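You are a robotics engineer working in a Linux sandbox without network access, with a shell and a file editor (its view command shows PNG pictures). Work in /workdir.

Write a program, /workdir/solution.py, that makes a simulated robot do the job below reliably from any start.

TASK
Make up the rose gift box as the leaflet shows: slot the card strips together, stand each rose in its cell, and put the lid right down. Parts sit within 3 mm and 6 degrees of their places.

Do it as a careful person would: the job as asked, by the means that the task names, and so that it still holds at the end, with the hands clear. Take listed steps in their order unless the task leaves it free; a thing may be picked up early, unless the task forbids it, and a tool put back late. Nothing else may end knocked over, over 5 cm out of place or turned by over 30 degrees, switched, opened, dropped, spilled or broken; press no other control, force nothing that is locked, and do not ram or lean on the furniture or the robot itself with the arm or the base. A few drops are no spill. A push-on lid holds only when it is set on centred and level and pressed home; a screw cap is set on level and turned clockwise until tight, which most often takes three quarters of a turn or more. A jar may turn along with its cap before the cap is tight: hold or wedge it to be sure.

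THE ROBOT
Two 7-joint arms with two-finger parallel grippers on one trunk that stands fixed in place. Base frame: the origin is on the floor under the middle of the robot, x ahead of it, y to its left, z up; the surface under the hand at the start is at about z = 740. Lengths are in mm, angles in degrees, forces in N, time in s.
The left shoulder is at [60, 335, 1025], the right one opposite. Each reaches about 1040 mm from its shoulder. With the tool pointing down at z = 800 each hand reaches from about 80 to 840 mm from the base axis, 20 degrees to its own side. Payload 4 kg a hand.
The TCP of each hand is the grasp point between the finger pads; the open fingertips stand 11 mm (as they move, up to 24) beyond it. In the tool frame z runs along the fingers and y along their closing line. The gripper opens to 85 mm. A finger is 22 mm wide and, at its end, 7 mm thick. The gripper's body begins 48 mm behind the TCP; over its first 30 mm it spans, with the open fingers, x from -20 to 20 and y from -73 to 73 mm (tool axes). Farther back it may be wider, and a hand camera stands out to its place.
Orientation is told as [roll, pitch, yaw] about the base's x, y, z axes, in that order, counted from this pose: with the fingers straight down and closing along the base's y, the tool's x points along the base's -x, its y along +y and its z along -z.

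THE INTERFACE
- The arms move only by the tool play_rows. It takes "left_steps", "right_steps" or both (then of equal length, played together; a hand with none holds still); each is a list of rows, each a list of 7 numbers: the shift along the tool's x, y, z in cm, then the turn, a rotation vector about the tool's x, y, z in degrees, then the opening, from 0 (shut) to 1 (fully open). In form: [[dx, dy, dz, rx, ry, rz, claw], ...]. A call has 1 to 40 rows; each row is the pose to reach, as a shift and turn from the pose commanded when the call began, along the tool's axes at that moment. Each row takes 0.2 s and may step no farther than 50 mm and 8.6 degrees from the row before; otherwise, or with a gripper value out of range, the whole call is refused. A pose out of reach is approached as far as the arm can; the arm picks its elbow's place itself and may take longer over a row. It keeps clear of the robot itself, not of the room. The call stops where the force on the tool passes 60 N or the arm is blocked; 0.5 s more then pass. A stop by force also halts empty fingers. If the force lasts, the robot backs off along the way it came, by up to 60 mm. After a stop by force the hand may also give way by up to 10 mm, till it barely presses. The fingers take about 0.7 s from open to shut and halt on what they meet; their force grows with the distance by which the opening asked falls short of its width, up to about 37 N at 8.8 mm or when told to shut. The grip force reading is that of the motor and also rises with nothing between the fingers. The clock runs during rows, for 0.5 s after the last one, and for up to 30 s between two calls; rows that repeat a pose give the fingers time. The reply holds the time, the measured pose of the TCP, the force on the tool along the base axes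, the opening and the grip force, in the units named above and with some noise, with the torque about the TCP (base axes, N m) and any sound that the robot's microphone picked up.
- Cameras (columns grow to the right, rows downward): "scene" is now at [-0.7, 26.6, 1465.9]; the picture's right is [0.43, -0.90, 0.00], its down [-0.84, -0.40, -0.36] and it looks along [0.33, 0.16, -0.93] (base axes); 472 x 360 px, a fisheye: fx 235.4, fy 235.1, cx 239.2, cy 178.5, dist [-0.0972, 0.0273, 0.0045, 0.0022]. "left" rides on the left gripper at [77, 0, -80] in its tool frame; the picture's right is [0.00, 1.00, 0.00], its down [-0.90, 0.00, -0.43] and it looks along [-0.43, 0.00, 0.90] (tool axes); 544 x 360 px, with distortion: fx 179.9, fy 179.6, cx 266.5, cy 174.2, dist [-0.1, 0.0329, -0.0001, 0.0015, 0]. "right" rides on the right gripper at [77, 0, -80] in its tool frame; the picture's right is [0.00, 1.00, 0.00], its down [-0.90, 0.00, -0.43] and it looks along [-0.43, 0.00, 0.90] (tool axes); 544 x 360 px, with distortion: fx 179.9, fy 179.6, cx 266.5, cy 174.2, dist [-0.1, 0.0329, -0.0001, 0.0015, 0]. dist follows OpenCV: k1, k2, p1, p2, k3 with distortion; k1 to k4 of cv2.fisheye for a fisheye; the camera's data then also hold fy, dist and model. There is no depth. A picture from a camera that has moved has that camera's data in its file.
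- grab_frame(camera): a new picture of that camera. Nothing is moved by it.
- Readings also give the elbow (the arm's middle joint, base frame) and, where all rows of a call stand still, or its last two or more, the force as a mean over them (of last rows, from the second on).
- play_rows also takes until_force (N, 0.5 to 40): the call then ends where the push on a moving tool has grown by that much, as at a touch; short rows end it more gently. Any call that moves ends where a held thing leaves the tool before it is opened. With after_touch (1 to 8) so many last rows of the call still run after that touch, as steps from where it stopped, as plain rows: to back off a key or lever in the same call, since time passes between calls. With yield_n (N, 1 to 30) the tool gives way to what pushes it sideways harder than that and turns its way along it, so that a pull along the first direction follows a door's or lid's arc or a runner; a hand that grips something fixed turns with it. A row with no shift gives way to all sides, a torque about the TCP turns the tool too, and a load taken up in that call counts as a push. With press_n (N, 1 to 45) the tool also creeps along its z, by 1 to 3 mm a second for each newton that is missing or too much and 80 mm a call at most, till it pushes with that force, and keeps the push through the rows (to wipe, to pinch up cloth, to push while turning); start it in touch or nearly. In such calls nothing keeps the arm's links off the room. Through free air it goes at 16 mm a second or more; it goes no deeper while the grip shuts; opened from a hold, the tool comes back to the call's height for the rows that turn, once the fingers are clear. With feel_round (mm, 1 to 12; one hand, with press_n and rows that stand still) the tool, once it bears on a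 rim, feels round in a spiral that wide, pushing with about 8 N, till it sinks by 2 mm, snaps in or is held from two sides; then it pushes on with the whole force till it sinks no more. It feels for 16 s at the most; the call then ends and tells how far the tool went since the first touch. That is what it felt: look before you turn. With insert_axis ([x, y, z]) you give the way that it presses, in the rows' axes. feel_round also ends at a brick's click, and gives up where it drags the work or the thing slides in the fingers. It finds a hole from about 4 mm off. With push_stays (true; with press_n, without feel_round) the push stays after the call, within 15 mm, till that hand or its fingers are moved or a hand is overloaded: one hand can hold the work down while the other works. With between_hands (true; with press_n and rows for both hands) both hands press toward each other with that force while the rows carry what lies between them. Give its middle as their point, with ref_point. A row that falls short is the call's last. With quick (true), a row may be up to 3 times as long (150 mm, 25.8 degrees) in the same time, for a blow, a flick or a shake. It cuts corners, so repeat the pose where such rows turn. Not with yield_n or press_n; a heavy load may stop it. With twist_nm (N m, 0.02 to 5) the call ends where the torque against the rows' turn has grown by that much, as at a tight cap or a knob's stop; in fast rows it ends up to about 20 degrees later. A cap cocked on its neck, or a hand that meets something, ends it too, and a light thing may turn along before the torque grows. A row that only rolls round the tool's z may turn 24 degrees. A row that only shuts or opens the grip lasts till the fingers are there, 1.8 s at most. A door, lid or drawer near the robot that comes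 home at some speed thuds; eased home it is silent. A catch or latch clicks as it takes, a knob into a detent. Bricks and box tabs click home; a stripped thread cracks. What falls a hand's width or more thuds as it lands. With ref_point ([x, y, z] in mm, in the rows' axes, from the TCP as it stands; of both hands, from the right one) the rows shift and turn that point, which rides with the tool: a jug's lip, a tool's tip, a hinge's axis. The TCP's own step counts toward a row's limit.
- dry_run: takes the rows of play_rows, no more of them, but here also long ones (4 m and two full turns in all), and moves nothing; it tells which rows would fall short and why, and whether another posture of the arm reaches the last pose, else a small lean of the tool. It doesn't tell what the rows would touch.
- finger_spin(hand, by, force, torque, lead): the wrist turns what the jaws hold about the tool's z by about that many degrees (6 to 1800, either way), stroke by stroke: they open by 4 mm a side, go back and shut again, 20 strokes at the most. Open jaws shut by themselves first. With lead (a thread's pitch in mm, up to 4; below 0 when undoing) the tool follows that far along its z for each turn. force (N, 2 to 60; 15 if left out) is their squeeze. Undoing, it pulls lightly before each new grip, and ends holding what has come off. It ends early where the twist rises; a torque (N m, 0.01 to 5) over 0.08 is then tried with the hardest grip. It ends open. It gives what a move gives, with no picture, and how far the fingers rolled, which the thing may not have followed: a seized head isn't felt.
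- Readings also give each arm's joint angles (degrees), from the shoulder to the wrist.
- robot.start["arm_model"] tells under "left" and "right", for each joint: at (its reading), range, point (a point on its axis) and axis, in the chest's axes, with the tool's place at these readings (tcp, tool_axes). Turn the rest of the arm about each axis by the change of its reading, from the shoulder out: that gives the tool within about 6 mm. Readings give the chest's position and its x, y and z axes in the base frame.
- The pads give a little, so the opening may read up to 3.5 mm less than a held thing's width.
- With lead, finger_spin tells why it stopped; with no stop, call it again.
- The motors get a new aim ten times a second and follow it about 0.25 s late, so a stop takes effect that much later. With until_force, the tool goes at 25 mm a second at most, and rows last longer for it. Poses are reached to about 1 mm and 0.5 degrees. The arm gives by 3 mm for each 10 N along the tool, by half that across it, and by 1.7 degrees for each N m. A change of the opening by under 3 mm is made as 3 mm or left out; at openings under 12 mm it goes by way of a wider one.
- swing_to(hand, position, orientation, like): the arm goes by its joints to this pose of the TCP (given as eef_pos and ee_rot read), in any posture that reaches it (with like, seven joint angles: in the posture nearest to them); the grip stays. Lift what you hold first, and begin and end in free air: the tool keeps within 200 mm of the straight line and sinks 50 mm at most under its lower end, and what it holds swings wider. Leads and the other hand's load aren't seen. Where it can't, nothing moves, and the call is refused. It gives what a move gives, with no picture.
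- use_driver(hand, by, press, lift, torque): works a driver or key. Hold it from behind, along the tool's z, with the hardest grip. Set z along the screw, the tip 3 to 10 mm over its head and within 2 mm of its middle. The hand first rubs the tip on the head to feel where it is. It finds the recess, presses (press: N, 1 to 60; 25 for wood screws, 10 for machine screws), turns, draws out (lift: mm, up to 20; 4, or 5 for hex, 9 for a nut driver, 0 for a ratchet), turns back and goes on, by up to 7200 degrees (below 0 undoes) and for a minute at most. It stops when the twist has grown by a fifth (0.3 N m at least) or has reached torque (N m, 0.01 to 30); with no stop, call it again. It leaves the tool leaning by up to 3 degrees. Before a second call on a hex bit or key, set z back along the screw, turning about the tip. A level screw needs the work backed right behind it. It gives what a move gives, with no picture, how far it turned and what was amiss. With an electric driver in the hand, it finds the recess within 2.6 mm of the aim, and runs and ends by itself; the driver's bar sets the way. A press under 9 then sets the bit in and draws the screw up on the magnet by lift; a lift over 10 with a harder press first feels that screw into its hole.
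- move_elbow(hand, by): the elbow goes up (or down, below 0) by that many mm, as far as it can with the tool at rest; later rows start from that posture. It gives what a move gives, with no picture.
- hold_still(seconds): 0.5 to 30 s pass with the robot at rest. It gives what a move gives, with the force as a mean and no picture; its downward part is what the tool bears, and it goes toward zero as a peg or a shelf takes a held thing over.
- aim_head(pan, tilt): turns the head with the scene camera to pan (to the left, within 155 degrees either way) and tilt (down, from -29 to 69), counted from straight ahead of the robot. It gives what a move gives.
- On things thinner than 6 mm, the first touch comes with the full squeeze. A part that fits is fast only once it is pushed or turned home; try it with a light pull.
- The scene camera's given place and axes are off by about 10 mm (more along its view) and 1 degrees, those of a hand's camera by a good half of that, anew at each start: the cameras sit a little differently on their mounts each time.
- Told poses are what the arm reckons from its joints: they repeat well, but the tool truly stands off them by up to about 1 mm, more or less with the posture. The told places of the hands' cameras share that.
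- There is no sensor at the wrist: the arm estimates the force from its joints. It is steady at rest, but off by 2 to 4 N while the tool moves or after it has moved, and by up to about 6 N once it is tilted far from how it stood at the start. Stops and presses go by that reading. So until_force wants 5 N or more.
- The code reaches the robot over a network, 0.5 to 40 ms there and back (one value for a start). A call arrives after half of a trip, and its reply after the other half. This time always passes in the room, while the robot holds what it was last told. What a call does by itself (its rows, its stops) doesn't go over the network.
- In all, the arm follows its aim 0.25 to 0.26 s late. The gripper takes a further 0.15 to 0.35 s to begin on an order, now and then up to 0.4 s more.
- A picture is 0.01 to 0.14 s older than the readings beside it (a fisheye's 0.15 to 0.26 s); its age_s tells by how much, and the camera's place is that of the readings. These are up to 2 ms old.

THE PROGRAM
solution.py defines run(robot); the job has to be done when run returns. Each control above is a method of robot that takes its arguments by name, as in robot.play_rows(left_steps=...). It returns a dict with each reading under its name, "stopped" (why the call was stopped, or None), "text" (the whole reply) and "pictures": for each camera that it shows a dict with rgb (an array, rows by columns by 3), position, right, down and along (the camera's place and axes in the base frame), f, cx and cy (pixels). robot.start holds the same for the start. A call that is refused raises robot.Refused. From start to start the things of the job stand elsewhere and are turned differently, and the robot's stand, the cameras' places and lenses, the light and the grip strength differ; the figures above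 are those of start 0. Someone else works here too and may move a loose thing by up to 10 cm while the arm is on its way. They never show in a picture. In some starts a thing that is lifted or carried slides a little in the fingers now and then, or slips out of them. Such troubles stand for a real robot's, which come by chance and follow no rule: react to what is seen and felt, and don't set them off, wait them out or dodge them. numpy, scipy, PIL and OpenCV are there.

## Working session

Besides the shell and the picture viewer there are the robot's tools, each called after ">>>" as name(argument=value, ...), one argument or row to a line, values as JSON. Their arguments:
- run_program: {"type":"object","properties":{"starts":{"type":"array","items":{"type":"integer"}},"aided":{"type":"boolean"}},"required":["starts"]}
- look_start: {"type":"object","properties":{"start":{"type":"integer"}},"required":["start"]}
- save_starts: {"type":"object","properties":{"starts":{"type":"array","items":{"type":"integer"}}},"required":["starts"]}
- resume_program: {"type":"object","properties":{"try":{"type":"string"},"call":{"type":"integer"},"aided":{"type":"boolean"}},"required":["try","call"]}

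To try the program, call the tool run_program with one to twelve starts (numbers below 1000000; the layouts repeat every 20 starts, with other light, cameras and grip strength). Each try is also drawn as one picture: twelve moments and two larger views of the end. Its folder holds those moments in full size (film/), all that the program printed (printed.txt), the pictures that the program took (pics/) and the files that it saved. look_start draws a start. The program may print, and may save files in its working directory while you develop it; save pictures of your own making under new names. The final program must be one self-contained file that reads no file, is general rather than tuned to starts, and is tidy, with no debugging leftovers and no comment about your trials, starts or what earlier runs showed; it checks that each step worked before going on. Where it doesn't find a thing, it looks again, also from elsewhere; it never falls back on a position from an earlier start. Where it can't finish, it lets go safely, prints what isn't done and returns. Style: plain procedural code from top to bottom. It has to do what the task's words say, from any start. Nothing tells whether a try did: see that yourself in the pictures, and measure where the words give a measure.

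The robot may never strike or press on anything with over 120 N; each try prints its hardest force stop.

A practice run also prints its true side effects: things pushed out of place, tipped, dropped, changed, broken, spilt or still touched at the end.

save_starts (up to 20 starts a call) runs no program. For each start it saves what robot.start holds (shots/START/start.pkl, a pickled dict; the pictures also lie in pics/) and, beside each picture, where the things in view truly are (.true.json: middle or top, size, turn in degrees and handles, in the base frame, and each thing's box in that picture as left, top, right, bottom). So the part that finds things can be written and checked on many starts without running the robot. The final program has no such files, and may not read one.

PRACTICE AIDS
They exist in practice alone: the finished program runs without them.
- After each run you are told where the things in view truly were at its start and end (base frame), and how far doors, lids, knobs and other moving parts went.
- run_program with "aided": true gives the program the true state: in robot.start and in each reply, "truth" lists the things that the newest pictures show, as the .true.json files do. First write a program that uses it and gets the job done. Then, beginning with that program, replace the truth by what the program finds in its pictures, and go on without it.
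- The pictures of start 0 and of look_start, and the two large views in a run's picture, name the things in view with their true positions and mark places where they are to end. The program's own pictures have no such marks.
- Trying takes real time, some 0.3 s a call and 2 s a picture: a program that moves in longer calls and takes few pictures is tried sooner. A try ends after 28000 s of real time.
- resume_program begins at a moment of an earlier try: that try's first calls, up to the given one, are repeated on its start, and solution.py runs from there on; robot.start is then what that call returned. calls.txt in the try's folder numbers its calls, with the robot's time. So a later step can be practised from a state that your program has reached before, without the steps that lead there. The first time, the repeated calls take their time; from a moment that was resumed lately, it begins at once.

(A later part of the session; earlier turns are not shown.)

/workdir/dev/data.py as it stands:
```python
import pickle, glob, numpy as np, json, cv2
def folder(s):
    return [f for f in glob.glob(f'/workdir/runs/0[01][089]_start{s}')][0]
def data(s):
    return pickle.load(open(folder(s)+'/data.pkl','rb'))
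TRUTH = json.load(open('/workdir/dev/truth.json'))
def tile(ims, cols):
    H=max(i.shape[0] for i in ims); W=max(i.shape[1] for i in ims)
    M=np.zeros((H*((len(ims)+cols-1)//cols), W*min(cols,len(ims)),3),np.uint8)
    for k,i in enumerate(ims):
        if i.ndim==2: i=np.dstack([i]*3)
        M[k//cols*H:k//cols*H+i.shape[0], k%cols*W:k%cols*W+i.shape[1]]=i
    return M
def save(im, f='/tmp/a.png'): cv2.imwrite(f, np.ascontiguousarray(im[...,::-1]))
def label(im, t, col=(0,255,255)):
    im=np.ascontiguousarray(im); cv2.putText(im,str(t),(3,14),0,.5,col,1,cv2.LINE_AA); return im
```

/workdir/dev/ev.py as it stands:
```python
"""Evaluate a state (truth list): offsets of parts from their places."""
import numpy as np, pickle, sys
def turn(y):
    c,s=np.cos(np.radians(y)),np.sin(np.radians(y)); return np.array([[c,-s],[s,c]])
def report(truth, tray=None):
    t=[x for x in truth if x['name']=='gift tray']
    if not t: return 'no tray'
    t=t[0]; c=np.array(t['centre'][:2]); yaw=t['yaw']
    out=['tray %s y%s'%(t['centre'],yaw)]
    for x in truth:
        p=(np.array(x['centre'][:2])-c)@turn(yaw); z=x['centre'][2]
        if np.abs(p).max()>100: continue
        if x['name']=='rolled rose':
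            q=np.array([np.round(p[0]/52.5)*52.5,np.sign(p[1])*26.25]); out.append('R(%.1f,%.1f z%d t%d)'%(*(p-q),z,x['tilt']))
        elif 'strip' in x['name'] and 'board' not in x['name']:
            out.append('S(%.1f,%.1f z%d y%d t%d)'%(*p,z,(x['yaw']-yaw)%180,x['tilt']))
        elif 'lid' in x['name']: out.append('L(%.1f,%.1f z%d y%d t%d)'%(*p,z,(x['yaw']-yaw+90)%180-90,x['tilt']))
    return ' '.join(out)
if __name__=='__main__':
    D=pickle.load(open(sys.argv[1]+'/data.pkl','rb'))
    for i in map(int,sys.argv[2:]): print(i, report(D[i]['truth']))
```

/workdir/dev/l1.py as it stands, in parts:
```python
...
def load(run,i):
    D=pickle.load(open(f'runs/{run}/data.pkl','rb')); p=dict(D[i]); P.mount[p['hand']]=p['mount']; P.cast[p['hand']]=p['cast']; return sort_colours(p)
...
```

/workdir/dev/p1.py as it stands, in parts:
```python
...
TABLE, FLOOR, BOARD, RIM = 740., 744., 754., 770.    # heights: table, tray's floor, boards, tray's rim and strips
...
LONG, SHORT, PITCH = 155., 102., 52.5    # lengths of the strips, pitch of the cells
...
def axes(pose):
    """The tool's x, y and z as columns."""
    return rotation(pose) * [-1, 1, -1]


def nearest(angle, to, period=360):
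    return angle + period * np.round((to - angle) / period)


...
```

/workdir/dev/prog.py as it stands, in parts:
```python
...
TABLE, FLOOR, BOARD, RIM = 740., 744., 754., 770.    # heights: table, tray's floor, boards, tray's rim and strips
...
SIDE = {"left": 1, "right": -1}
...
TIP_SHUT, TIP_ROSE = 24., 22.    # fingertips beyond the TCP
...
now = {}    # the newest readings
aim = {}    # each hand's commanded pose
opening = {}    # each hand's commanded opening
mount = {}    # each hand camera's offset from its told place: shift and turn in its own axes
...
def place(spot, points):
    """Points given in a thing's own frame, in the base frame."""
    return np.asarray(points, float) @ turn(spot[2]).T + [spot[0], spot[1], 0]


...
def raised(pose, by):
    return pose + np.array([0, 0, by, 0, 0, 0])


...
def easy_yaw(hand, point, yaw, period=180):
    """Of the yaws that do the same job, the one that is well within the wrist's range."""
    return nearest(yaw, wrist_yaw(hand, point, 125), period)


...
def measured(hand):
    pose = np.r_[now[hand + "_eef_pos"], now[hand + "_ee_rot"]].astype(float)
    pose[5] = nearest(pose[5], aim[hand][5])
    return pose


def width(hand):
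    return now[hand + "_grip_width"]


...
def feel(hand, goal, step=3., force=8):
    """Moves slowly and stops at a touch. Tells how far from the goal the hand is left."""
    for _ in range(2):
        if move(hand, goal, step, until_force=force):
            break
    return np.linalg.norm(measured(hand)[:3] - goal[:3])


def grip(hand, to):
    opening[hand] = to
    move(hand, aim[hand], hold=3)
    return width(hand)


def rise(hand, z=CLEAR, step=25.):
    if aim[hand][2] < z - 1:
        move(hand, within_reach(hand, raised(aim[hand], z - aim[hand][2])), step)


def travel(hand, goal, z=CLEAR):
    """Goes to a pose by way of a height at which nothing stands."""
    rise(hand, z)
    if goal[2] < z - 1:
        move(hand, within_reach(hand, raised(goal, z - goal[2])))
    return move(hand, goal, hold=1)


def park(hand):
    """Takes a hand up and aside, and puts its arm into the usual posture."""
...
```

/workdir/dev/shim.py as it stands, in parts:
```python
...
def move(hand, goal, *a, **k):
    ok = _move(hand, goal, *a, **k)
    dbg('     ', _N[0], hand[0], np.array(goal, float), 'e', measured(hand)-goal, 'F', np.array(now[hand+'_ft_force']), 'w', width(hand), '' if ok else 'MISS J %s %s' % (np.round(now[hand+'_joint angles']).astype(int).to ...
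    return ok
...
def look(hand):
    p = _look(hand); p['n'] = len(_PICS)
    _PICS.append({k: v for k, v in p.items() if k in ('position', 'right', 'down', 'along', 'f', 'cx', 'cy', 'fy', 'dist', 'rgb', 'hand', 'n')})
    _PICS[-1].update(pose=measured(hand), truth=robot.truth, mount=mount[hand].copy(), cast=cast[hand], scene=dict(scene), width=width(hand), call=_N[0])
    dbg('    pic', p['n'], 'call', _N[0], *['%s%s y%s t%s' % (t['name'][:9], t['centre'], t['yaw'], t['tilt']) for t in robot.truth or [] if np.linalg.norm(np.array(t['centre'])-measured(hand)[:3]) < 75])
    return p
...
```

View /tmp/a.png

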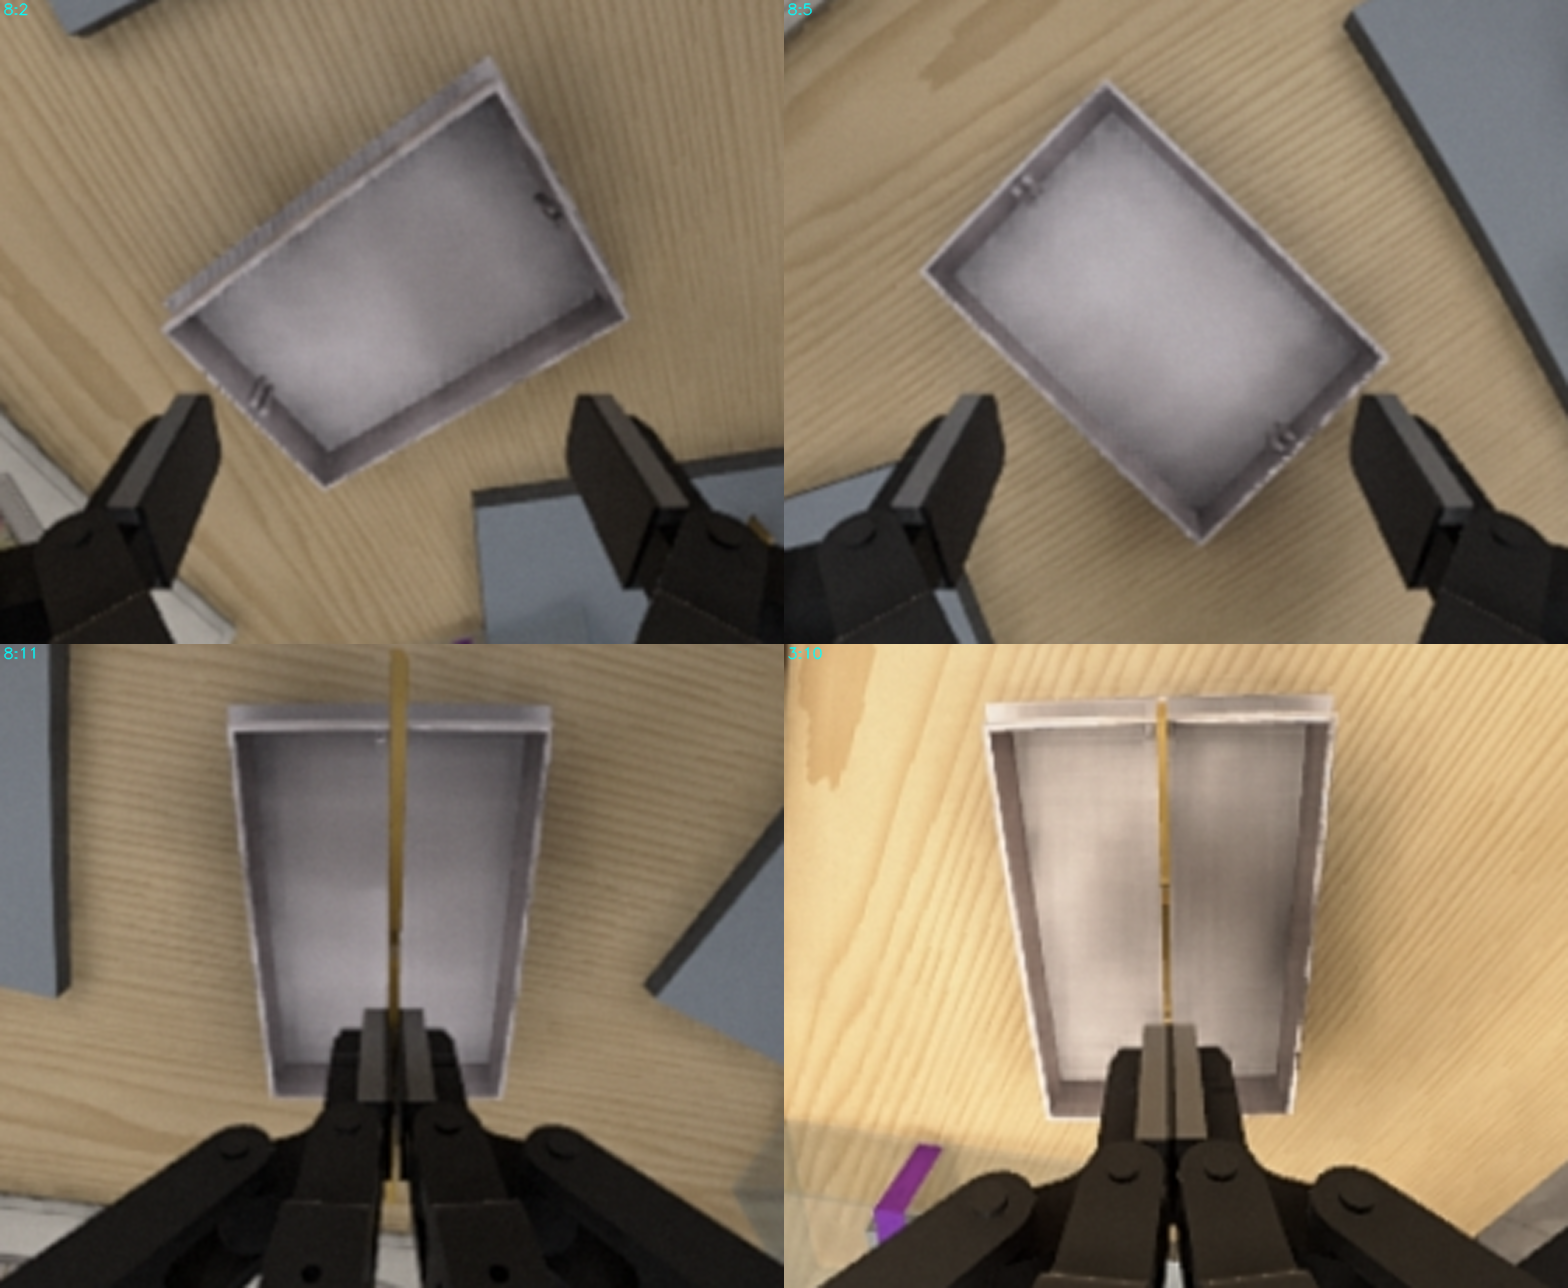

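```bash
cd /workdir && cat > dev/xlib.py <<'EOF'

# ======== experiment helpers
def T(name, k=0, near=None):
    L = [t for t in robot.truth or robot.start['truth'] if t['name'].startswith(name) and 'board' not in t['name'].replace(name, '')]
    if near is not None: L.sort(key=lambda t: np.linalg.norm(np.array(t['centre'][:2]) - near[:2]))
    return L[k]
def begin(r):
    global robot
    robot = r; now.update(r.start)
    for hand in SIDE:
        aim[hand], mount[hand], opening[hand] = np.zeros(6), np.zeros(6), 85.
        aim[hand] = measured(hand)
def show(name, near=None):
    t = T(name, 0, near); print(name, t['centre'], t['yaw'], t['tilt'], t['foot_top_z'], 'w', width('left'), width('right')); return t
def true_take(name, ahead, k=0):
    t = T(name, k); spot = np.r_[t['centre'][:2], easy_yaw('left', t['centre'], t['yaw'])]
    pose = np.r_[place(spot, [ahead, 0, RIM - 11 + TIP_SHUT]), 0, 0, spot[2]]
    opening['left'] = 20; travel('left', raised(pose, 22)); feel('left', pose); grip('left', 0); move('left', raised(pose, 40), 5)
    return pose
EOF
cat > dev/x1.py <<'EOF'
def _run(r):
    begin(r)
    park('right'); park('left')
    pose = true_take('long card', 0)
    # lay it flat in front of the grooves
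    p = raised(pose, 30); p[:2] += [-5, 0]; p[3] = 35
    move('left', p); grip('left', 40); rise('left'); move('left', np.r_[aim['left'][:3], 0, 0, aim['left'][5]]); look('left')
    t = show('long card')
    spot = np.r_[t['centre'][:2], easy_yaw('left', t['centre'], t['yaw'])]
    pose = np.r_[spot[:2], BOARD + 23, 0, 0, spot[2]]
    opening['left'] = 36
    move('left', raised(pose, 60)); look('left'); move('left', raised(pose, 10))
    feel('left', raised(pose, -4), 1.5, 6); print(measured('left'))
    z = measured('left')[2]
    move('left', raised(pose, z - pose[2] + 1.0), hold=1); print(measured('left'), now['left_ft_force'])
    grip('left', 24); show('long card'); print(now['left_finger_force'])
    move('left', raised(pose, 60), 5); look('left'); show('long card')
    move('left', np.r_[raised(pose, 100)[:3], 45, 0, pose[5]]); look('left'); show('long card')
    move('left', raised(pose, 20)); feel('left', pose); grip('left', 40); rise('left'); look('left'); show('long card')
EOF
cat > dev/xb.sh <<'EOF'
cd /workdir; cat dev/p*[0-9].py > dev/prog.py; cat dev/prog.py dev/shim.py dev/xlib.py $1 > solution.py; python3 -m py_compile solution.py
EOF
sh dev/xb.sh dev/x1.py; for r in 013_start1 013_start5 013_start6 013_start7 012_start2 012_start9; do echo $r $(grep -c 'strip_end -> -8' runs/$r/log.txt); done
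```

```text
013_start1 3
013_start5 3
013_start6 3
013_start7 3
012_start2 3
012_start9 3
```

>>> run_program(
  starts=[1],
  aided=true,
)

```text
start 1: the program ran to its end; ended at 44 s after 28 calls; force stops 0; side effects: none; picture: runs/014_start1/film.png
truly, at the start (base frame, mm): gift tray middle [648.0, 108.0, 755.0], turned 61.0 degrees; long card strip middle [566.0, 391.0, 757.0], turned -94.0 degrees; short card strip middle [527.0, 394.0, 757.0], turned -94.0 degrees; short card strip middle [487.0, 396.0, 757.0], turned -94.0 degrees; rolled rose middle [830.0, -67.0, 763.0], turned -62.0 degrees; rolled rose middle [586.0, -77.0, 774.0], turned 54.0 degrees; rolled rose middle [666.0, -180.0, 774.0], turned -88.0 degrees; rolled rose middle [553.0, -297.0, 774.0], turned 21.0 degrees; rolled rose middle [664.0, -363.0, 760.0], turned 110.0 degrees; rolled rose middle [581.0, -206.0, 774.0], turned -53.0 degrees; clear lid middle [710.0, 358.0, 789.0], turned 16.0 degrees; gift rose board middle [616.0, -182.0, 747.0], turned -88.0 degrees; card strip board middle [596.0, 389.0, 747.0], turned -94.0 degrees
truly, at the end (base frame, mm): gift tray middle [648.0, 108.0, 755.0], turned 61.0 degrees; long card strip middle [533.0, 393.0, 765.0], turned -94.0 degrees; short card strip middle [526.0, 394.0, 757.0], turned -94.0 degrees; short card strip middle [486.0, 396.0, 757.0], turned -94.0 degrees; rolled rose middle [830.0, -67.0, 763.0], turned -62.0 degrees; rolled rose middle [586.0, -77.0, 774.0], turned 54.0 degrees; rolled rose middle [666.0, -180.0, 774.0], turned -88.0 degrees; rolled rose middle [553.0, -297.0, 774.0], turned 21.0 degrees; rolled rose middle [664.0, -363.0, 760.0], turned 110.0 degrees;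 rolled rose middle [581.0, -206.0, 774.0], turned -53.0 degrees; clear lid middle [709.0, 358.0, 789.0], turned 16.0 degrees; card strip board middle [596.0, 389.0, 747.0], turned -94.0 degrees; satin petal box middle [510.0, -605.0, 755.0], turned -91.0 degrees; gift rose board middle [616.0, -182.0, 747.0], turned -88.0 degrees; hair clip box middle [610.0, -605.0, 756.0], turned -90.0 degrees
long card [533.0, 393.0, 765.0] -94.0 41 [754.0, 775.0] w 40.0 85.2
[5.333e+02 3.930e+02 7.768e+02 1.000e-01 0.000e+00 8.600e+01]
[ 5.327e+02  3.930e+02  7.781e+02 -4.000e-01 -1.000e-01  8.600e+01] [0.9, -0.2, 1.7]
long card [533.0, 393.0, 764.0] -94.0 42 [754.0, 775.0] w 24.0 85.2
0.1
long card [533.0, 393.0, 765.0] -94.0 41 [754.0, 775.0] w 24.0 85.2
long card [533.0, 393.0, 765.0] -94.0 41 [754.0, 775.0] w 24.0 85.2
long card [533.0, 393.0, 765.0] -94.0 42 [754.0, 775.0] w 40.0 85.2
```

```bash
cd /workdir && cat > dev/x1.py <<'EOF'
np.set_printoptions(suppress=True, precision=1)
def _run(r):
    begin(r)
    park('right'); park('left')
    pose = true_take('long card', 0)
    p = raised(pose, 40); p[:2] = [520, 170]; move('left', p); p[3] = 35; p[2] = 795
    move('left', p); grip('left', 40); rise('left'); move('left', np.r_[aim['left'][:3], 0, 0, aim['left'][5]]); look('left')
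    t = show('long card')
    spot = np.r_[t['centre'][:2], easy_yaw('left', t['centre'], t['yaw'])]
    pose = np.r_[spot[:2], TABLE + 23, 0, 0, spot[2]]
    opening['left'] = 36
    move('left', raised(pose, 60)); look('left'); move('left', raised(pose, 10))
    feel('left', raised(pose, -4), 1.5, 6); print(measured('left'))
    z = measured('left')[2]
    move('left', raised(pose, z - pose[2] + 1.0), hold=1); print(measured('left'), now['left_ft_force'])
    grip('left', 24); show('long card'); print(now['left_finger_force'])
    move('left', raised(pose, 60), 5); look('left'); show('long card')
    move('left', np.r_[raised(pose, 100)[:3], 45, 0, pose[5]]); look('left'); show('long card')
    move('left', raised(pose, 20)); feel('left', pose); grip('left', 40); rise('left'); look('left'); show('long card')
EOF
sh dev/xb.sh dev/x1.py
```

```text
(no output)
```

>>> run_program(
  starts=[1],
  aided=true,
)

```text
start 1: the program ran to its end; ended at 45 s after 29 calls; force stops 0; side effects: none; picture: runs/015_start1/film.png
truly, at the start (base frame, mm): gift tray middle [648.0, 108.0, 755.0], turned 61.0 degrees; long card strip middle [566.0, 391.0, 757.0], turned -94.0 degrees; short card strip middle [527.0, 394.0, 757.0], turned -94.0 degrees; short card strip middle [487.0, 396.0, 757.0], turned -94.0 degrees; rolled rose middle [830.0, -67.0, 763.0], turned -62.0 degrees; rolled rose middle [586.0, -77.0, 774.0], turned 54.0 degrees; rolled rose middle [666.0, -180.0, 774.0], turned -88.0 degrees; rolled rose middle [553.0, -297.0, 774.0], turned 21.0 degrees; rolled rose middle [664.0, -363.0, 760.0], turned 110.0 degrees; rolled rose middle [581.0, -206.0, 774.0], turned -53.0 degrees; clear lid middle [710.0, 358.0, 789.0],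 turned 16.0 degrees; gift rose board middle [616.0, -182.0, 747.0], turned -88.0 degrees; card strip board middle [596.0, 389.0, 747.0], turned -94.0 degrees
truly, at the end (base frame, mm): gift tray middle [648.0, 108.0, 755.0], turned 61.0 degrees; long card strip middle [471.0, 170.0, 741.0], turned -90.0 degrees; short card strip middle [526.0, 393.0, 757.0], turned -94.0 degrees; short card strip middle [486.0, 396.0, 757.0], turned -94.0 degrees; rolled rose middle [830.0, -67.0, 763.0], turned -62.0 degrees; rolled rose middle [586.0, -77.0, 774.0], turned 54.0 degrees; rolled rose middle [666.0, -180.0, 774.0], turned -88.0 degrees; rolled rose middle [553.0, -297.0, 774.0], turned 21.0 degrees; rolled rose middle [664.0, -363.0, 760.0], turned 110.0 degrees; rolled rose middle [581.0, -206.0, 774.0], turned -53.0 degrees; clear lid middle [709.0, 358.0, 789.0], turned 16.0 degrees; card strip board middle [596.0, 389.0, 747.0], turned -94.0 degrees; satin petal box middle [510.0, -605.0, 755.0], turned -91.0 degrees; gift rose board middle [616.0, -182.0, 747.0], turned -88.0 degrees; hair clip box middle [610.0, -605.0, 756.0], turned -90.0 degrees
long card [515.0, 170.0, 741.0] -94.0 90 [740.0, 742.0] w 40.0 85.2
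[515.1 170.1 762.8   0.    0.   86. ]
[515.3 170.1 763.6  -0.1   0.1  86. ] [0.7, -0.4, 2.8]
long card [515.0, 170.0, 741.0] -94.0 90 [740.0, 742.0] w 26.0 85.2
17.8
long card [514.0, 169.0, 800.0] -94.0 90 [798.0, 802.0] w 26.0 85.2
long card [471.0, 170.0, 741.0] -90.0 90 [740.0, 742.0] w 24.4 85.2
long card [471.0, 170.0, 741.0] -90.0 90 [740.0, 742.0] w 40.4 85.2
```

```bash
cd /workdir && tail -16 runs/015_start1/log.txt | cut -c1-260; python3 -c "
import pickle,sys
sys.path.insert(0,'dev')
from data import *
D=pickle.load(open('runs/015_start1/data.pkl','rb'));E=pickle.load(open('runs/014_start1/data.pkl','rb'))
save(tile([cv2.resize(p['rgb'],None,fx=1.4,fy=1.4,interpolation=cv2.INTER_CUBIC) for p in (D[0],D[1],D[2],E[1])],2))"
```

```text
    pic 1 call 15
      16 l [515.0, 170.0, 773.0, 0.0, 0.0, 86.0] e [-0.1, -0.4, 0.1, 0.0, 0.0, 0.0] F [1.0, 0.5, 1.5] w 36.0 
      17 l [515.0, 170.0, 759.0, 0.0, 0.0, 86.0] e [0.0, -0.1, 3.9, 0.0, 0.0, 0.0] F [0.6, -0.4, 3.6] w 36.0 MISS J [14, 45, -9, 99, 10, 37, 66] stopped in row 10 (left hand): the force on the tool changed by as muc
      18 l [515.0, 170.0, 759.0, 0.0, 0.0, 86.0] e [0.1, 0.1, 3.8, 0.0, 0.0, 0.0] F [0.2, -0.4, 3.3] w 36.0 MISS J [14, 45, -9, 99, 10, 37, 66] stopped in row 3 (left hand): the force on the tool changed by as much
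      19 l [515.0, 170.0, 763.8, 0.0, 0.0, 86.0] e [0.3, 0.1, -0.2, -0.1, 0.1, 0.0] F [0.7, -0.4, 2.8] w 36.0 
      20 l [515.0, 170.0, 763.8, 0.0, 0.0, 86.0] e [0.2, 0.1, 0.0, -0.1, 0.1, 0.0] F [0.6, -0.5, 3.6] w 26.0  H:long car[0, 0, 23] y180 t90
      21 l [515.0, 170.0, 823.0, 0.0, 0.0, 86.0] e [-0.6, -0.2, 0.0, -0.1, 0.1, 0.0] F [1.2, -0.7, -0.2] w 26.0  H:long car[1, 0, 23] y180 t90
    pic 2 call 22 long card[514.0, 169.0, 800.0] y-94.0 t90
      23 l [515.0, 170.0, 863.0, 45.0, 0.0, 86.0] e [0.0, -1.0, -1.8, -2.8, 0.0, -0.2] F [0.5, 1.1, 1.6] w 24.4 MISS J [11, 68, -11, 41, 0, 113, 74] stopped in row 6 (left hand): the held thing left the tool; the comman
    pic 3 call 24
      25 l [515.0, 170.0, 783.0, 0.0, 0.0, 86.0] e [0.6, 0.4, 0.0, -0.1, -0.1, 0.2] F [-0.8, -0.9, 0.6] w 24.4 
      26 l [515.0, 170.0, 763.0, 0.0, 0.0, 86.0] e [0.2, 0.1, 0.8, -0.1, -0.1, 0.2] F [0.3, -1.1, 4.7] w 24.4 
      27 l [515.0, 170.0, 763.0, 0.0, 0.0, 86.0] e [0.2, -0.2, -0.2, -0.1, -0.1, 0.2] F [0.7, -1.3, 2.1] w 40.4 
      28 l [515.0, 170.0, 880.0, 0.0, 0.0, 86.0] e [0.0, 0.3, 0.4, -0.2, 0.0, 0.2] F [1.1, -1.6, 0.7] w 40.4 
    pic 4 call 29
end {'left': [0.0, 0.0, 0.0, 0.0, 0.0, 0.0], 'right': [0.0, 0.0, 0.0, 0.0, 0.0, 0.0]} {} calls 29 pics 5
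```

View /tmp/a.png

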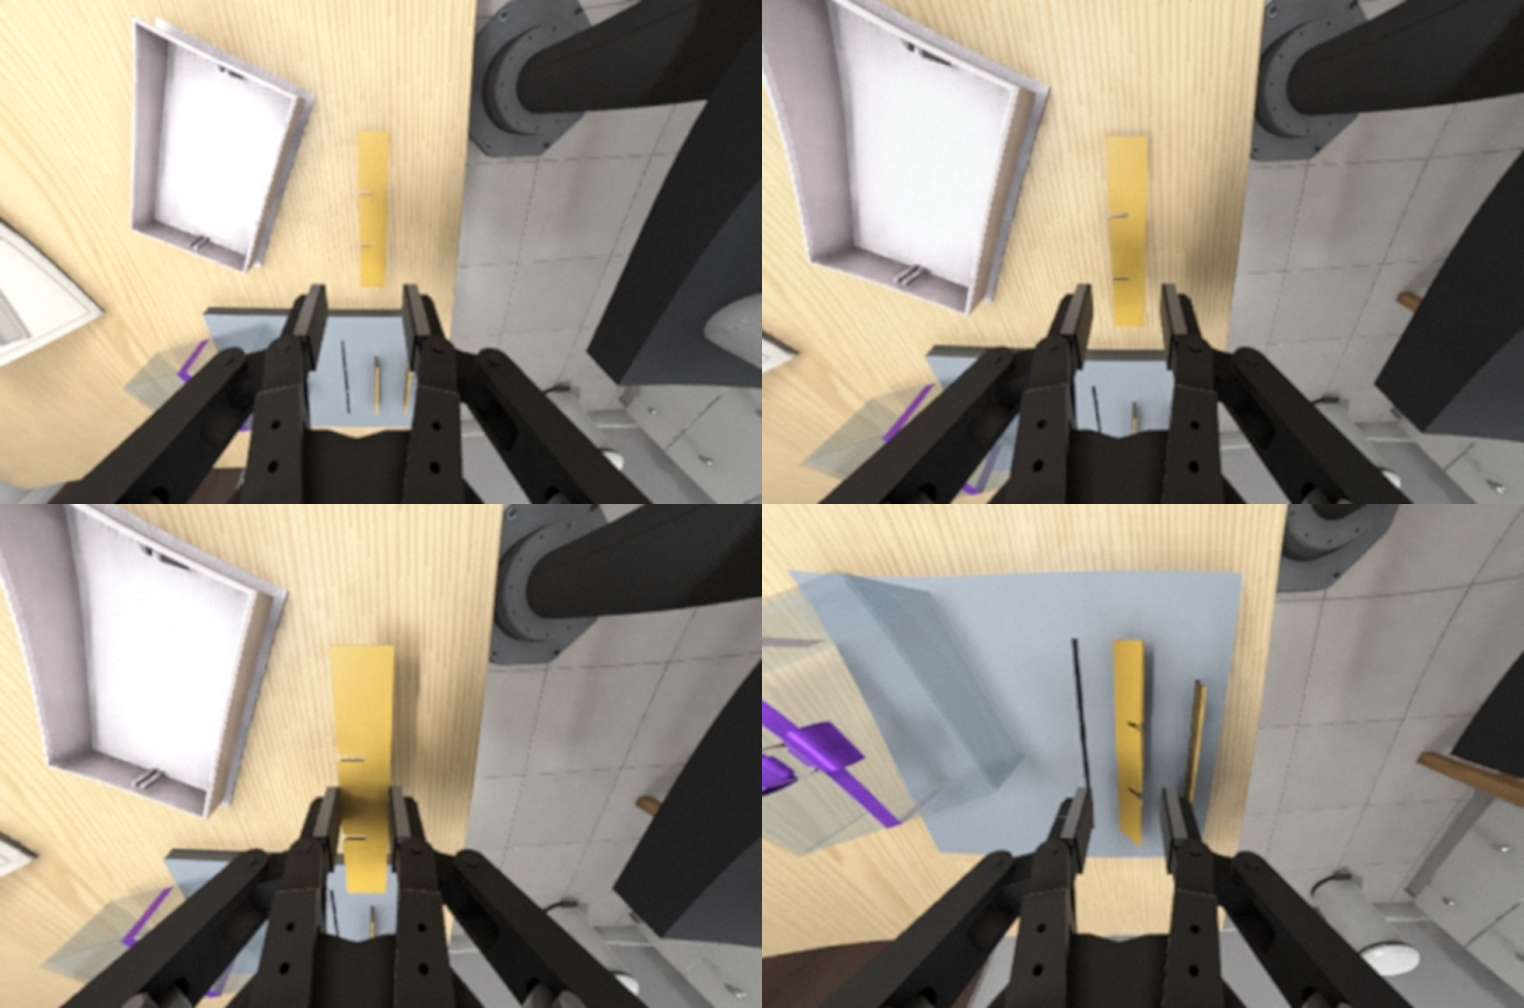

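```bash
cd /workdir && cat > dev/slides.py <<'EOF'
import re,sys,glob
for f in sys.argv[1:]:
    prev=None; out=[]
    for l in open(f+'/log.txt'):
        m=re.match(r'\s+(\d+) (\w) \[(.*?)\].* w ([\d.]+).*H:(.{8})\[(.*?)\] y(\d+) t(\d+)',l)
        if not m:
            if re.match(r'\s+\d+ \w \[',l): prev=None
            continue
        if m[5]=='gift tra': continue
        pose=list(map(float,m[3].split(','))); p=list(map(int,m[6].split(','))); t=int(m[8]); key=(m[5],round(pose[3]),round(pose[4]))
        if prev and prev[0]==key and (max(abs(a-b) for a,b in zip(p,prev[1]))>=2 or abs(t-prev[2])>=2): out.append(f"{m[1]}:{m[5][:5]}{prev[1]}t{prev[2]}->{p}t{t}")
        prev=(key,p,t)
    print(f[5:],'; '.join(out))
EOF
python3 dev/slides.py runs/013_start*; sed -n '/== calibrate left/,/== slot/p' runs/013_start4/log.txt | cut -c1-200 | grep -v pic | head -30
```

```text
013_start0 51:short[31, 0, 26]t0->[31, 0, 28]t3
013_start1 49:short[33, 0, 25]t0->[32, 1, 28]t3; 291:rolle[0, 0, 27]t0->[-2, 0, 29]t1; 386:clear[-1, 0, 42]t1->[-3, 0, 41]t0
013_start3 
013_start4 61:long [8, 0, 26]t0->[7, 0, 46]t1
013_start5 
013_start6 
013_start7 166:rolle[0, 1, 25]t0->[1, -1, 25]t0
013_start8 37:long [9, 0, 26]t0->[9, 0, 29]t0; 45:long [9, 0, 29]t0->[10, 0, 25]t9
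== calibrate left t 16.1 calls 2
      3 l [520.0, 20.0, 1030.0, 0.0, 0.0, 90.0] e [-0.1, -0.3, 0.1, 0.1, 0.0, 0.1] F [0.0, 0.8, 0.5] w 85.1 
   spot_tray -> [506.0, -103.0, 87.0]
      5 l [499.1, -101.9, 866.0, 0.0, 0.0, -9.5] e [-0.2, 0.2, 0.3, 0.0, 0.1, -0.0] F [2.0, 0.4, -0.3] w 85.1 
   spot_tray -> [494.0, -100.0, 90.0]
      7 l [502.1, -108.7, 866.0, 0.0, 0.0, 55.5] e [-0.1, -0.2, -0.1, 0.1, 0.0, 0.1] F [0.6, -0.7, 0.3] w 85.1 
   spot_tray -> None
      9 l [447.9, -172.1, 866.0, 0.0, 0.0, 135.5] e [-0.2, -0.4, -0.5, 0.3, 0.0, 0.2] F [-0.3, 0.4, 0.4] w 85.1 
   spot_tray -> [503.0, -160.0, 90.0]
      11 l [574.0, -43.7, 866.0, 0.0, 0.0, 135.5] e [0.3, 0.5, 0.4, 0.3, 0.0, 0.1] F [-0.6, 0.8, 0.3] w 85.1 
   spot_tray -> None
      13 l [481.5, -79.0, 859.9, 0.0, 25.0, 135.5] e [-0.6, -0.2, 0.2, 0.0, 0.2, -0.1] F [-0.8, 0.7, -0.7] w 85.1 
   spot_tray -> None
      15 l [481.5, -79.0, 866.0, 0.0, 25.0, 135.5] e [-0.3, 0.2, 0.2, 0.0, 0.1, -0.0] F [0.4, 0.1, -0.1] w 85.1 
      16 l [510.9, -98.0, 866.0, 0.0, 0.0, 225.5] e [0.6, -0.1, 0.1, 0.1, 0.0, 0.1] F [1.2, 1.8, 0.0] w 85.1 
   spot_tray -> [500.0, -91.0, 87.0]
      18 l [510.9, -98.0, 950.0, 0.0, 0.0, 225.5] e [-0.3, 0.5, 0.3, 0.1, 0.1, 0.1] F [0.3, 2.2, -1.2] w 85.1 
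      19 l [480.0, -90.0, 1030.0, 0.0, 0.0, 90.0] e [-0.5, -0.4, 0.1, 0.0, 0.1, 0.1] F [1.2, -0.5, -0.2] w 85.1 
   spot_tray -> [503.0, -163.0, 90.0]
      21 l [496.2, -161.4, 866.0, 0.0, 0.0, -13.3] e [-0.2, -0.1, -0.9, 0.1, 0.1, -0.1] F [1.6, 0.5, 0.3] w 85.1 
   spot_tray -> [494.0, -100.0, 90.0]
      23 l [498.7, -168.5, 866.0, 0.0, 0.0, 51.7] e [-0.2, -0.7, -0.4, 0.0, -0.2, 0.0] F [0.0, 1.9, 1.5] w 85.1 
   spot_tray -> [497.0, -166.0, 90.0]
      25 l [440.4, -228.0, 866.0, 0.0, 0.0, 131.7] e [-0.7, -0.2, 0.2, -0.1, 0.0, -0.1] F [-1.2, 0.1, 0.5] w 85.1 
   spot_tray -> [527.0, -187.0, 0.0]
      27 l [574.9, -108.4, 866.0, 0.0, 0.0, 131.7] e [-0.1, -0.0, -0.4, 0.0, 0.0, -0.1] F [-1.0, -0.3, 0.1] w 85.1 
   spot_tray -> None
      29 l [480.2, -137.4, 859.9, 0.0, 25.0, 131.7] e [0.2, -0.1, 0.7, 0.0, 0.0, -0.1] F [-0.6, 2.6, 0.5] w 85.1 
   spot_tray -> [527.0, -184.0, 0.0]
      31 l [480.2, -137.4, 866.0, 0.0, 25.0, 131.7] e [-0.2, -0.0, -0.3, -0.1, 0.0, -0.1] F [-1.3, 2.7, -1.1] w 85.1 
```

```bash
cd /workdir && cat > dev/x2.py <<'EOF'
np.set_printoptions(suppress=True, precision=1)
def lay_flat(name, at, roll):
    pose = true_take(name, 0)
    p = raised(pose, 40); p[:2] = at; move('left', p); p[3] = roll; p[2] = 795
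    move('left', p); grip('left', 40); rise('left'); move('left', np.r_[aim['left'][:3], 0, 0, aim['left'][5]]); look('left')
    return show(name, np.array(at))
def _run(r):
    begin(r)
    park('right'); park('left')
    b = T('card strip board'); board = np.r_[b['centre'][:2], nearest(b['yaw'] + 90, 0, 180)]
    for name, length, at in (('long card', LONG, [520, 170]), ('short card', SHORT, [520, 170])):
        t = lay_flat(name, at, 35)
        spot = np.r_[t['centre'][:2], easy_yaw('left', t['centre'], t['yaw'])]
        pose = np.r_[spot[:2], TABLE + 23, 0, 0, spot[2]]
        opening['left'] = 34
        move('left', raised(pose, 10))
        feel('left', raised(pose, -4), 1.5, 6)
        grip('left', 24.5); print(now['left_finger_force'], width('left'))
        move('left', raised(pose, 60), 5); show(name, aim['left'])
        over = length / 2 - 10
        rest = place(board, [-130 - over + length / 2, 85, BOARD + 24])
        p = np.r_[rest, 0, 0, board[2] + 180]
        move('left', raised(p, 50), 20); show(name, aim['left'])
        move('left', raised(p, 6), 5); feel('left', raised(p, -1), 2, 6); grip('left', 34); move('left', raised(p, 70), 10); look('left'); show(name, aim['left'])
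        # rolled grasp
        g = np.array([0, 0, 0, -55, 0, board[2] + 180.]); 
        if axes(g)[1, 2] > 0: g[3] *= -1
        g[:3] = place(board, [-130 - 22, 85, BOARD + 1.5]) - axes(g)[:, 2] * (TIP_SHUT - 0)
        opening['left'] = 18
        back = g.copy(); back[:3] -= axes(g)[:, 2] * 30
        print(move('left', raised(back, 50)), move('left', back, 10), feel('left', g, 2), now['left_joint angles']); look('left'); show(name, aim['left'])
        grip('left', 0); show(name, aim['left']); move('left', raised(g, 50), 10); show(name, aim['left'])
        move('left', np.r_[aim['left'][:3], 0, 0, g[5]]); look('left'); show(name, aim['left']); print(measured('left'))
        p = np.r_[place(board, [10 if length == LONG else -10, -30, BOARD + 26 + 11]), 0, 0, board[2] + 90]
        move('left', raised(p, 50)); feel('left', raised(p, -8), 2, 6); print(measured('left')); grip('left', 14); move('left', raised(p, 60), 8); look('left'); show(name, aim['left'])
EOF
sh dev/xb.sh dev/x2.py
```

```text
(no output)
```

>>> run_program(
  starts=[1],
  aided=true,
)

```text
start 1: the program ran to its end; ended at 135 s after 75 calls; force stops 0; side effects: none; picture: runs/016_start1/film.png
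truly, at the start (base frame, mm): gift tray middle [648.0, 108.0, 755.0], turned 61.0 degrees; long card strip middle [566.0, 391.0, 757.0], turned -94.0 degrees; short card strip middle [527.0, 394.0, 757.0], turned -94.0 degrees; short card strip middle [487.0, 396.0, 757.0], turned -94.0 degrees; rolled rose middle [830.0, -67.0, 763.0], turned -62.0 degrees; rolled rose middle [586.0, -77.0, 774.0], turned 54.0 degrees; rolled rose middle [666.0, -180.0, 774.0], turned -88.0 degrees; rolled rose middle [553.0, -297.0, 774.0], turned 21.0 degrees; rolled rose middle [664.0, -363.0, 760.0], turned 110.0 degrees; rolled rose middle [581.0, -206.0, 774.0], turned -53.0 degrees; clear lid middle [710.0, 358.0, 789.0], turned 16.0 degrees; gift rose board middle [616.0, -182.0, 747.0], turned -88.0 degrees; card strip board middle [596.0, 389.0, 747.0], turned -94.0 degrees
truly, at the end (base frame, mm): gift tray middle [648.0, 108.0, 755.0], turned 61.0 degrees; long card strip middle [607.0, 326.0, 766.0], turned -93.0 degrees; short card strip middle [581.0, 326.0, 767.0], turned -94.0 degrees; short card strip middle [486.0, 397.0, 757.0], turned -94.0 degrees; rolled rose middle [830.0, -67.0, 763.0], turned -62.0 degrees; rolled rose middle [586.0, -77.0, 774.0], turned 54.0 degrees; rolled rose middle [666.0, -180.0, 774.0], turned -88.0 degrees; rolled rose middle [553.0, -297.0, 774.0], turned 21.0 degrees; rolled rose middle [664.0, -363.0, 760.0], turned 110.0 degrees; rolled rose middle [581.0, -206.0, 774.0], turned -53.0 degrees; clear lid middle [715.0, 358.0, 789.0], turned 15.0 degrees; card strip board middle [596.0, 389.0, 747.0], turned -94.0 degrees; satin petal box middle [510.0, -605.0, 755.0], turned -91.0 degrees; gift rose board middle [616.0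, -182.0, 747.0], turned -88.0 degrees; hair clip box middle [610.0, -605.0, 756.0], turned -90.0 degrees
long card [515.0, 170.0, 741.0] -94.0 90 [740.0, 742.0] w 40.0 85.2
24.4 26.0
long card [515.0, 169.0, 800.0] -94.0 90 [799.0, 802.0] w 26.0 85.2
long card [483.0, 482.0, 805.0] -4.0 90 [804.0, 806.0] w 26.0 85.2
long card [482.0, 482.0, 755.0] -4.0 90 [754.0, 756.0] w 34.8 85.2
True True 0.4450316015024476 [-48.7, 67.7, -4.6, 72.1, -28.3, 86.9, 63.0]
long card [482.0, 482.0, 755.0] -3.0 90 [754.0, 756.0] w 17.6 85.2
long card [482.0, 479.0, 760.0] -2.0 71 [752.0, 767.0] w 4.4 85.2
long card [482.0, 480.0, 805.0] -1.0 56 [794.0, 815.0] w 2.4 85.2
long card [484.0, 501.0, 793.0] -4.0 3 [776.0, 810.0] w 2.4 85.2
[452.  503.6 819.5   0.1  -0.1 175.8]
[603.9 357.7 795.5  -0.1   0.   86.1]
long card [602.0, 326.0, 767.0] -94.0 0 [754.0, 780.0] w 14.0 85.2
short card [515.0, 170.0, 741.0] -94.0 90 [740.0, 742.0] w 40.0 85.2
18.9 26.0
short card [515.0, 170.0, 801.0] -94.0 90 [800.0, 802.0] w 26.0 85.2
short card [482.0, 482.0, 805.0] -4.0 90 [804.0, 807.0] w 26.0 85.2
short card [482.0, 482.0, 755.0] -4.0 90 [754.0, 756.0] w 34.4 85.2
True True 0.8345285860983555 [-47.5, 67.4, -2.1, 72.7, -30.2, 87.4, 64.8]
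short card [482.0, 482.0, 755.0] -3.0 90 [754.0, 756.0] w 17.6 85.2
short card [482.0, 480.0, 761.0] 0.0 66 [751.0, 770.0] w 4.0 85.2
short card [482.0, 482.0, 806.0] 0.0 56 [795.0, 817.0] w 2.4 85.2
short card [484.0, 502.0, 796.0] -4.0 6 [778.0, 814.0] w 2.4 85.2
[451.1 504.3 819.5  -0.1   0.3 176.1]
[583.4 359.6 795.   -0.1   0.   85.8]
short card [581.0, 326.0, 767.0] -94.0 0 [754.0, 780.0] w 14.0 85.2
```

```bash
cd /workdir && python3 -c "
import pickle,sys
sys.path.insert(0,'dev')
from data import *
D=pickle.load(open('runs/016_start1/data.pkl','rb'));E=pickle.load(open('runs/015_start1/data.pkl','rb'))
z=lambda p,a,b,c,d,f: cv2.resize(p['rgb'][a:b,c:d],None,fx=f,fy=f,interpolation=cv2.INTER_CUBIC)
save(tile([z(E[2],160,260,220,300,6),z(D[2],60,300,170,362,2.5),z(D[7],60,300,170,362,2.5)],3))
from ev import turn
for s in range(20):
    T={t['name']:t for t in TRUTH[str(s)]}
    b=T['card strip board']; l=T['clear lid']; yb=b['yaw']+90
    pts=np.array([[x,y] for x in np.linspace(-85,85,35) for y in np.linspace(-59,59,25)])@turn(l['yaw']).T+l['centre'][:2]
    q=(pts-b['centre'][:2])@turn(yb); m=abs(q[:,1]-85)<25
    tr=T['gift tray']; t=(np.array(tr['centre'][:2])-b['centre'][:2])@turn(yb)
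    print(s,'lid minx',int(q[:,0].min()),'at corner',int(q[m,0].min()) if m.any() else None,'lid y',int(q[:,1].min()),'tray',t.astype(int),'yb',yb,end=' | ')
"
```

```text
0 lid minx 50 at corner None lid y -166 tray [  69 -293] yb -8.0 | 1 lid minx 15 at corner 175 lid y -107 tray [  71 -276] yb -4.0 | 2 lid minx 77 at corner None lid y -152 tray [  62 -251] yb 0.0 | 3 lid minx 0 at corner None lid y -191 tray [ -24 -324] yb 21.0 | 4 lid minx 58 at corner 59 lid y -53 tray [ 176 -240] yb -19.0 | 5 lid minx 21 at corner None lid y -139 tray [  39 -302] yb 8.0 | 6 lid minx 8 at corner 63 lid y -85 tray [   1 -283] yb 10.0 | 7 lid minx 56 at corner None lid y -145 tray [  45 -262] yb 2.0 | 8 lid minx 24 at corner 24 lid y -30 tray [ 155 -241] yb -15.0 | 9 lid minx -14 at corner -10 lid y -34 tray [  -7 -294] yb 5.0 | 10 lid minx 55 at corner 82 lid y -64 tray [   0 -299] yb 2.0 | 11 lid minx 30 at corner 45 lid y -40 tray [  63 -316] yb -2.0 | 12 lid minx 44 at corner 60 lid y -46 tray [  87 -330] yb 0.0 | 13 lid minx 28 at corner 38 lid y -32 tray [  65 -310] yb -8.0 | 14 lid minx 30 at corner 46 lid y -60 tray [ 118 -281] yb -12.0 | 15 lid minx 10 at corner 10 lid y -46 tray [  49 -276] yb 4.0 | 16 lid minx -14 at corner None lid y -175 tray [  36 -268] yb 11.0 | 17 lid minx -4 at corner -2 lid y 7 tray [ 107 -258] yb -11.0 | 18 lid minx 66 at corner 68 lid y -13 tray [  36 -308] yb 6.0 | 19 lid minx 7 at corner 18 lid y -29 tray [  -3 -274] yb -3.0 | 
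```

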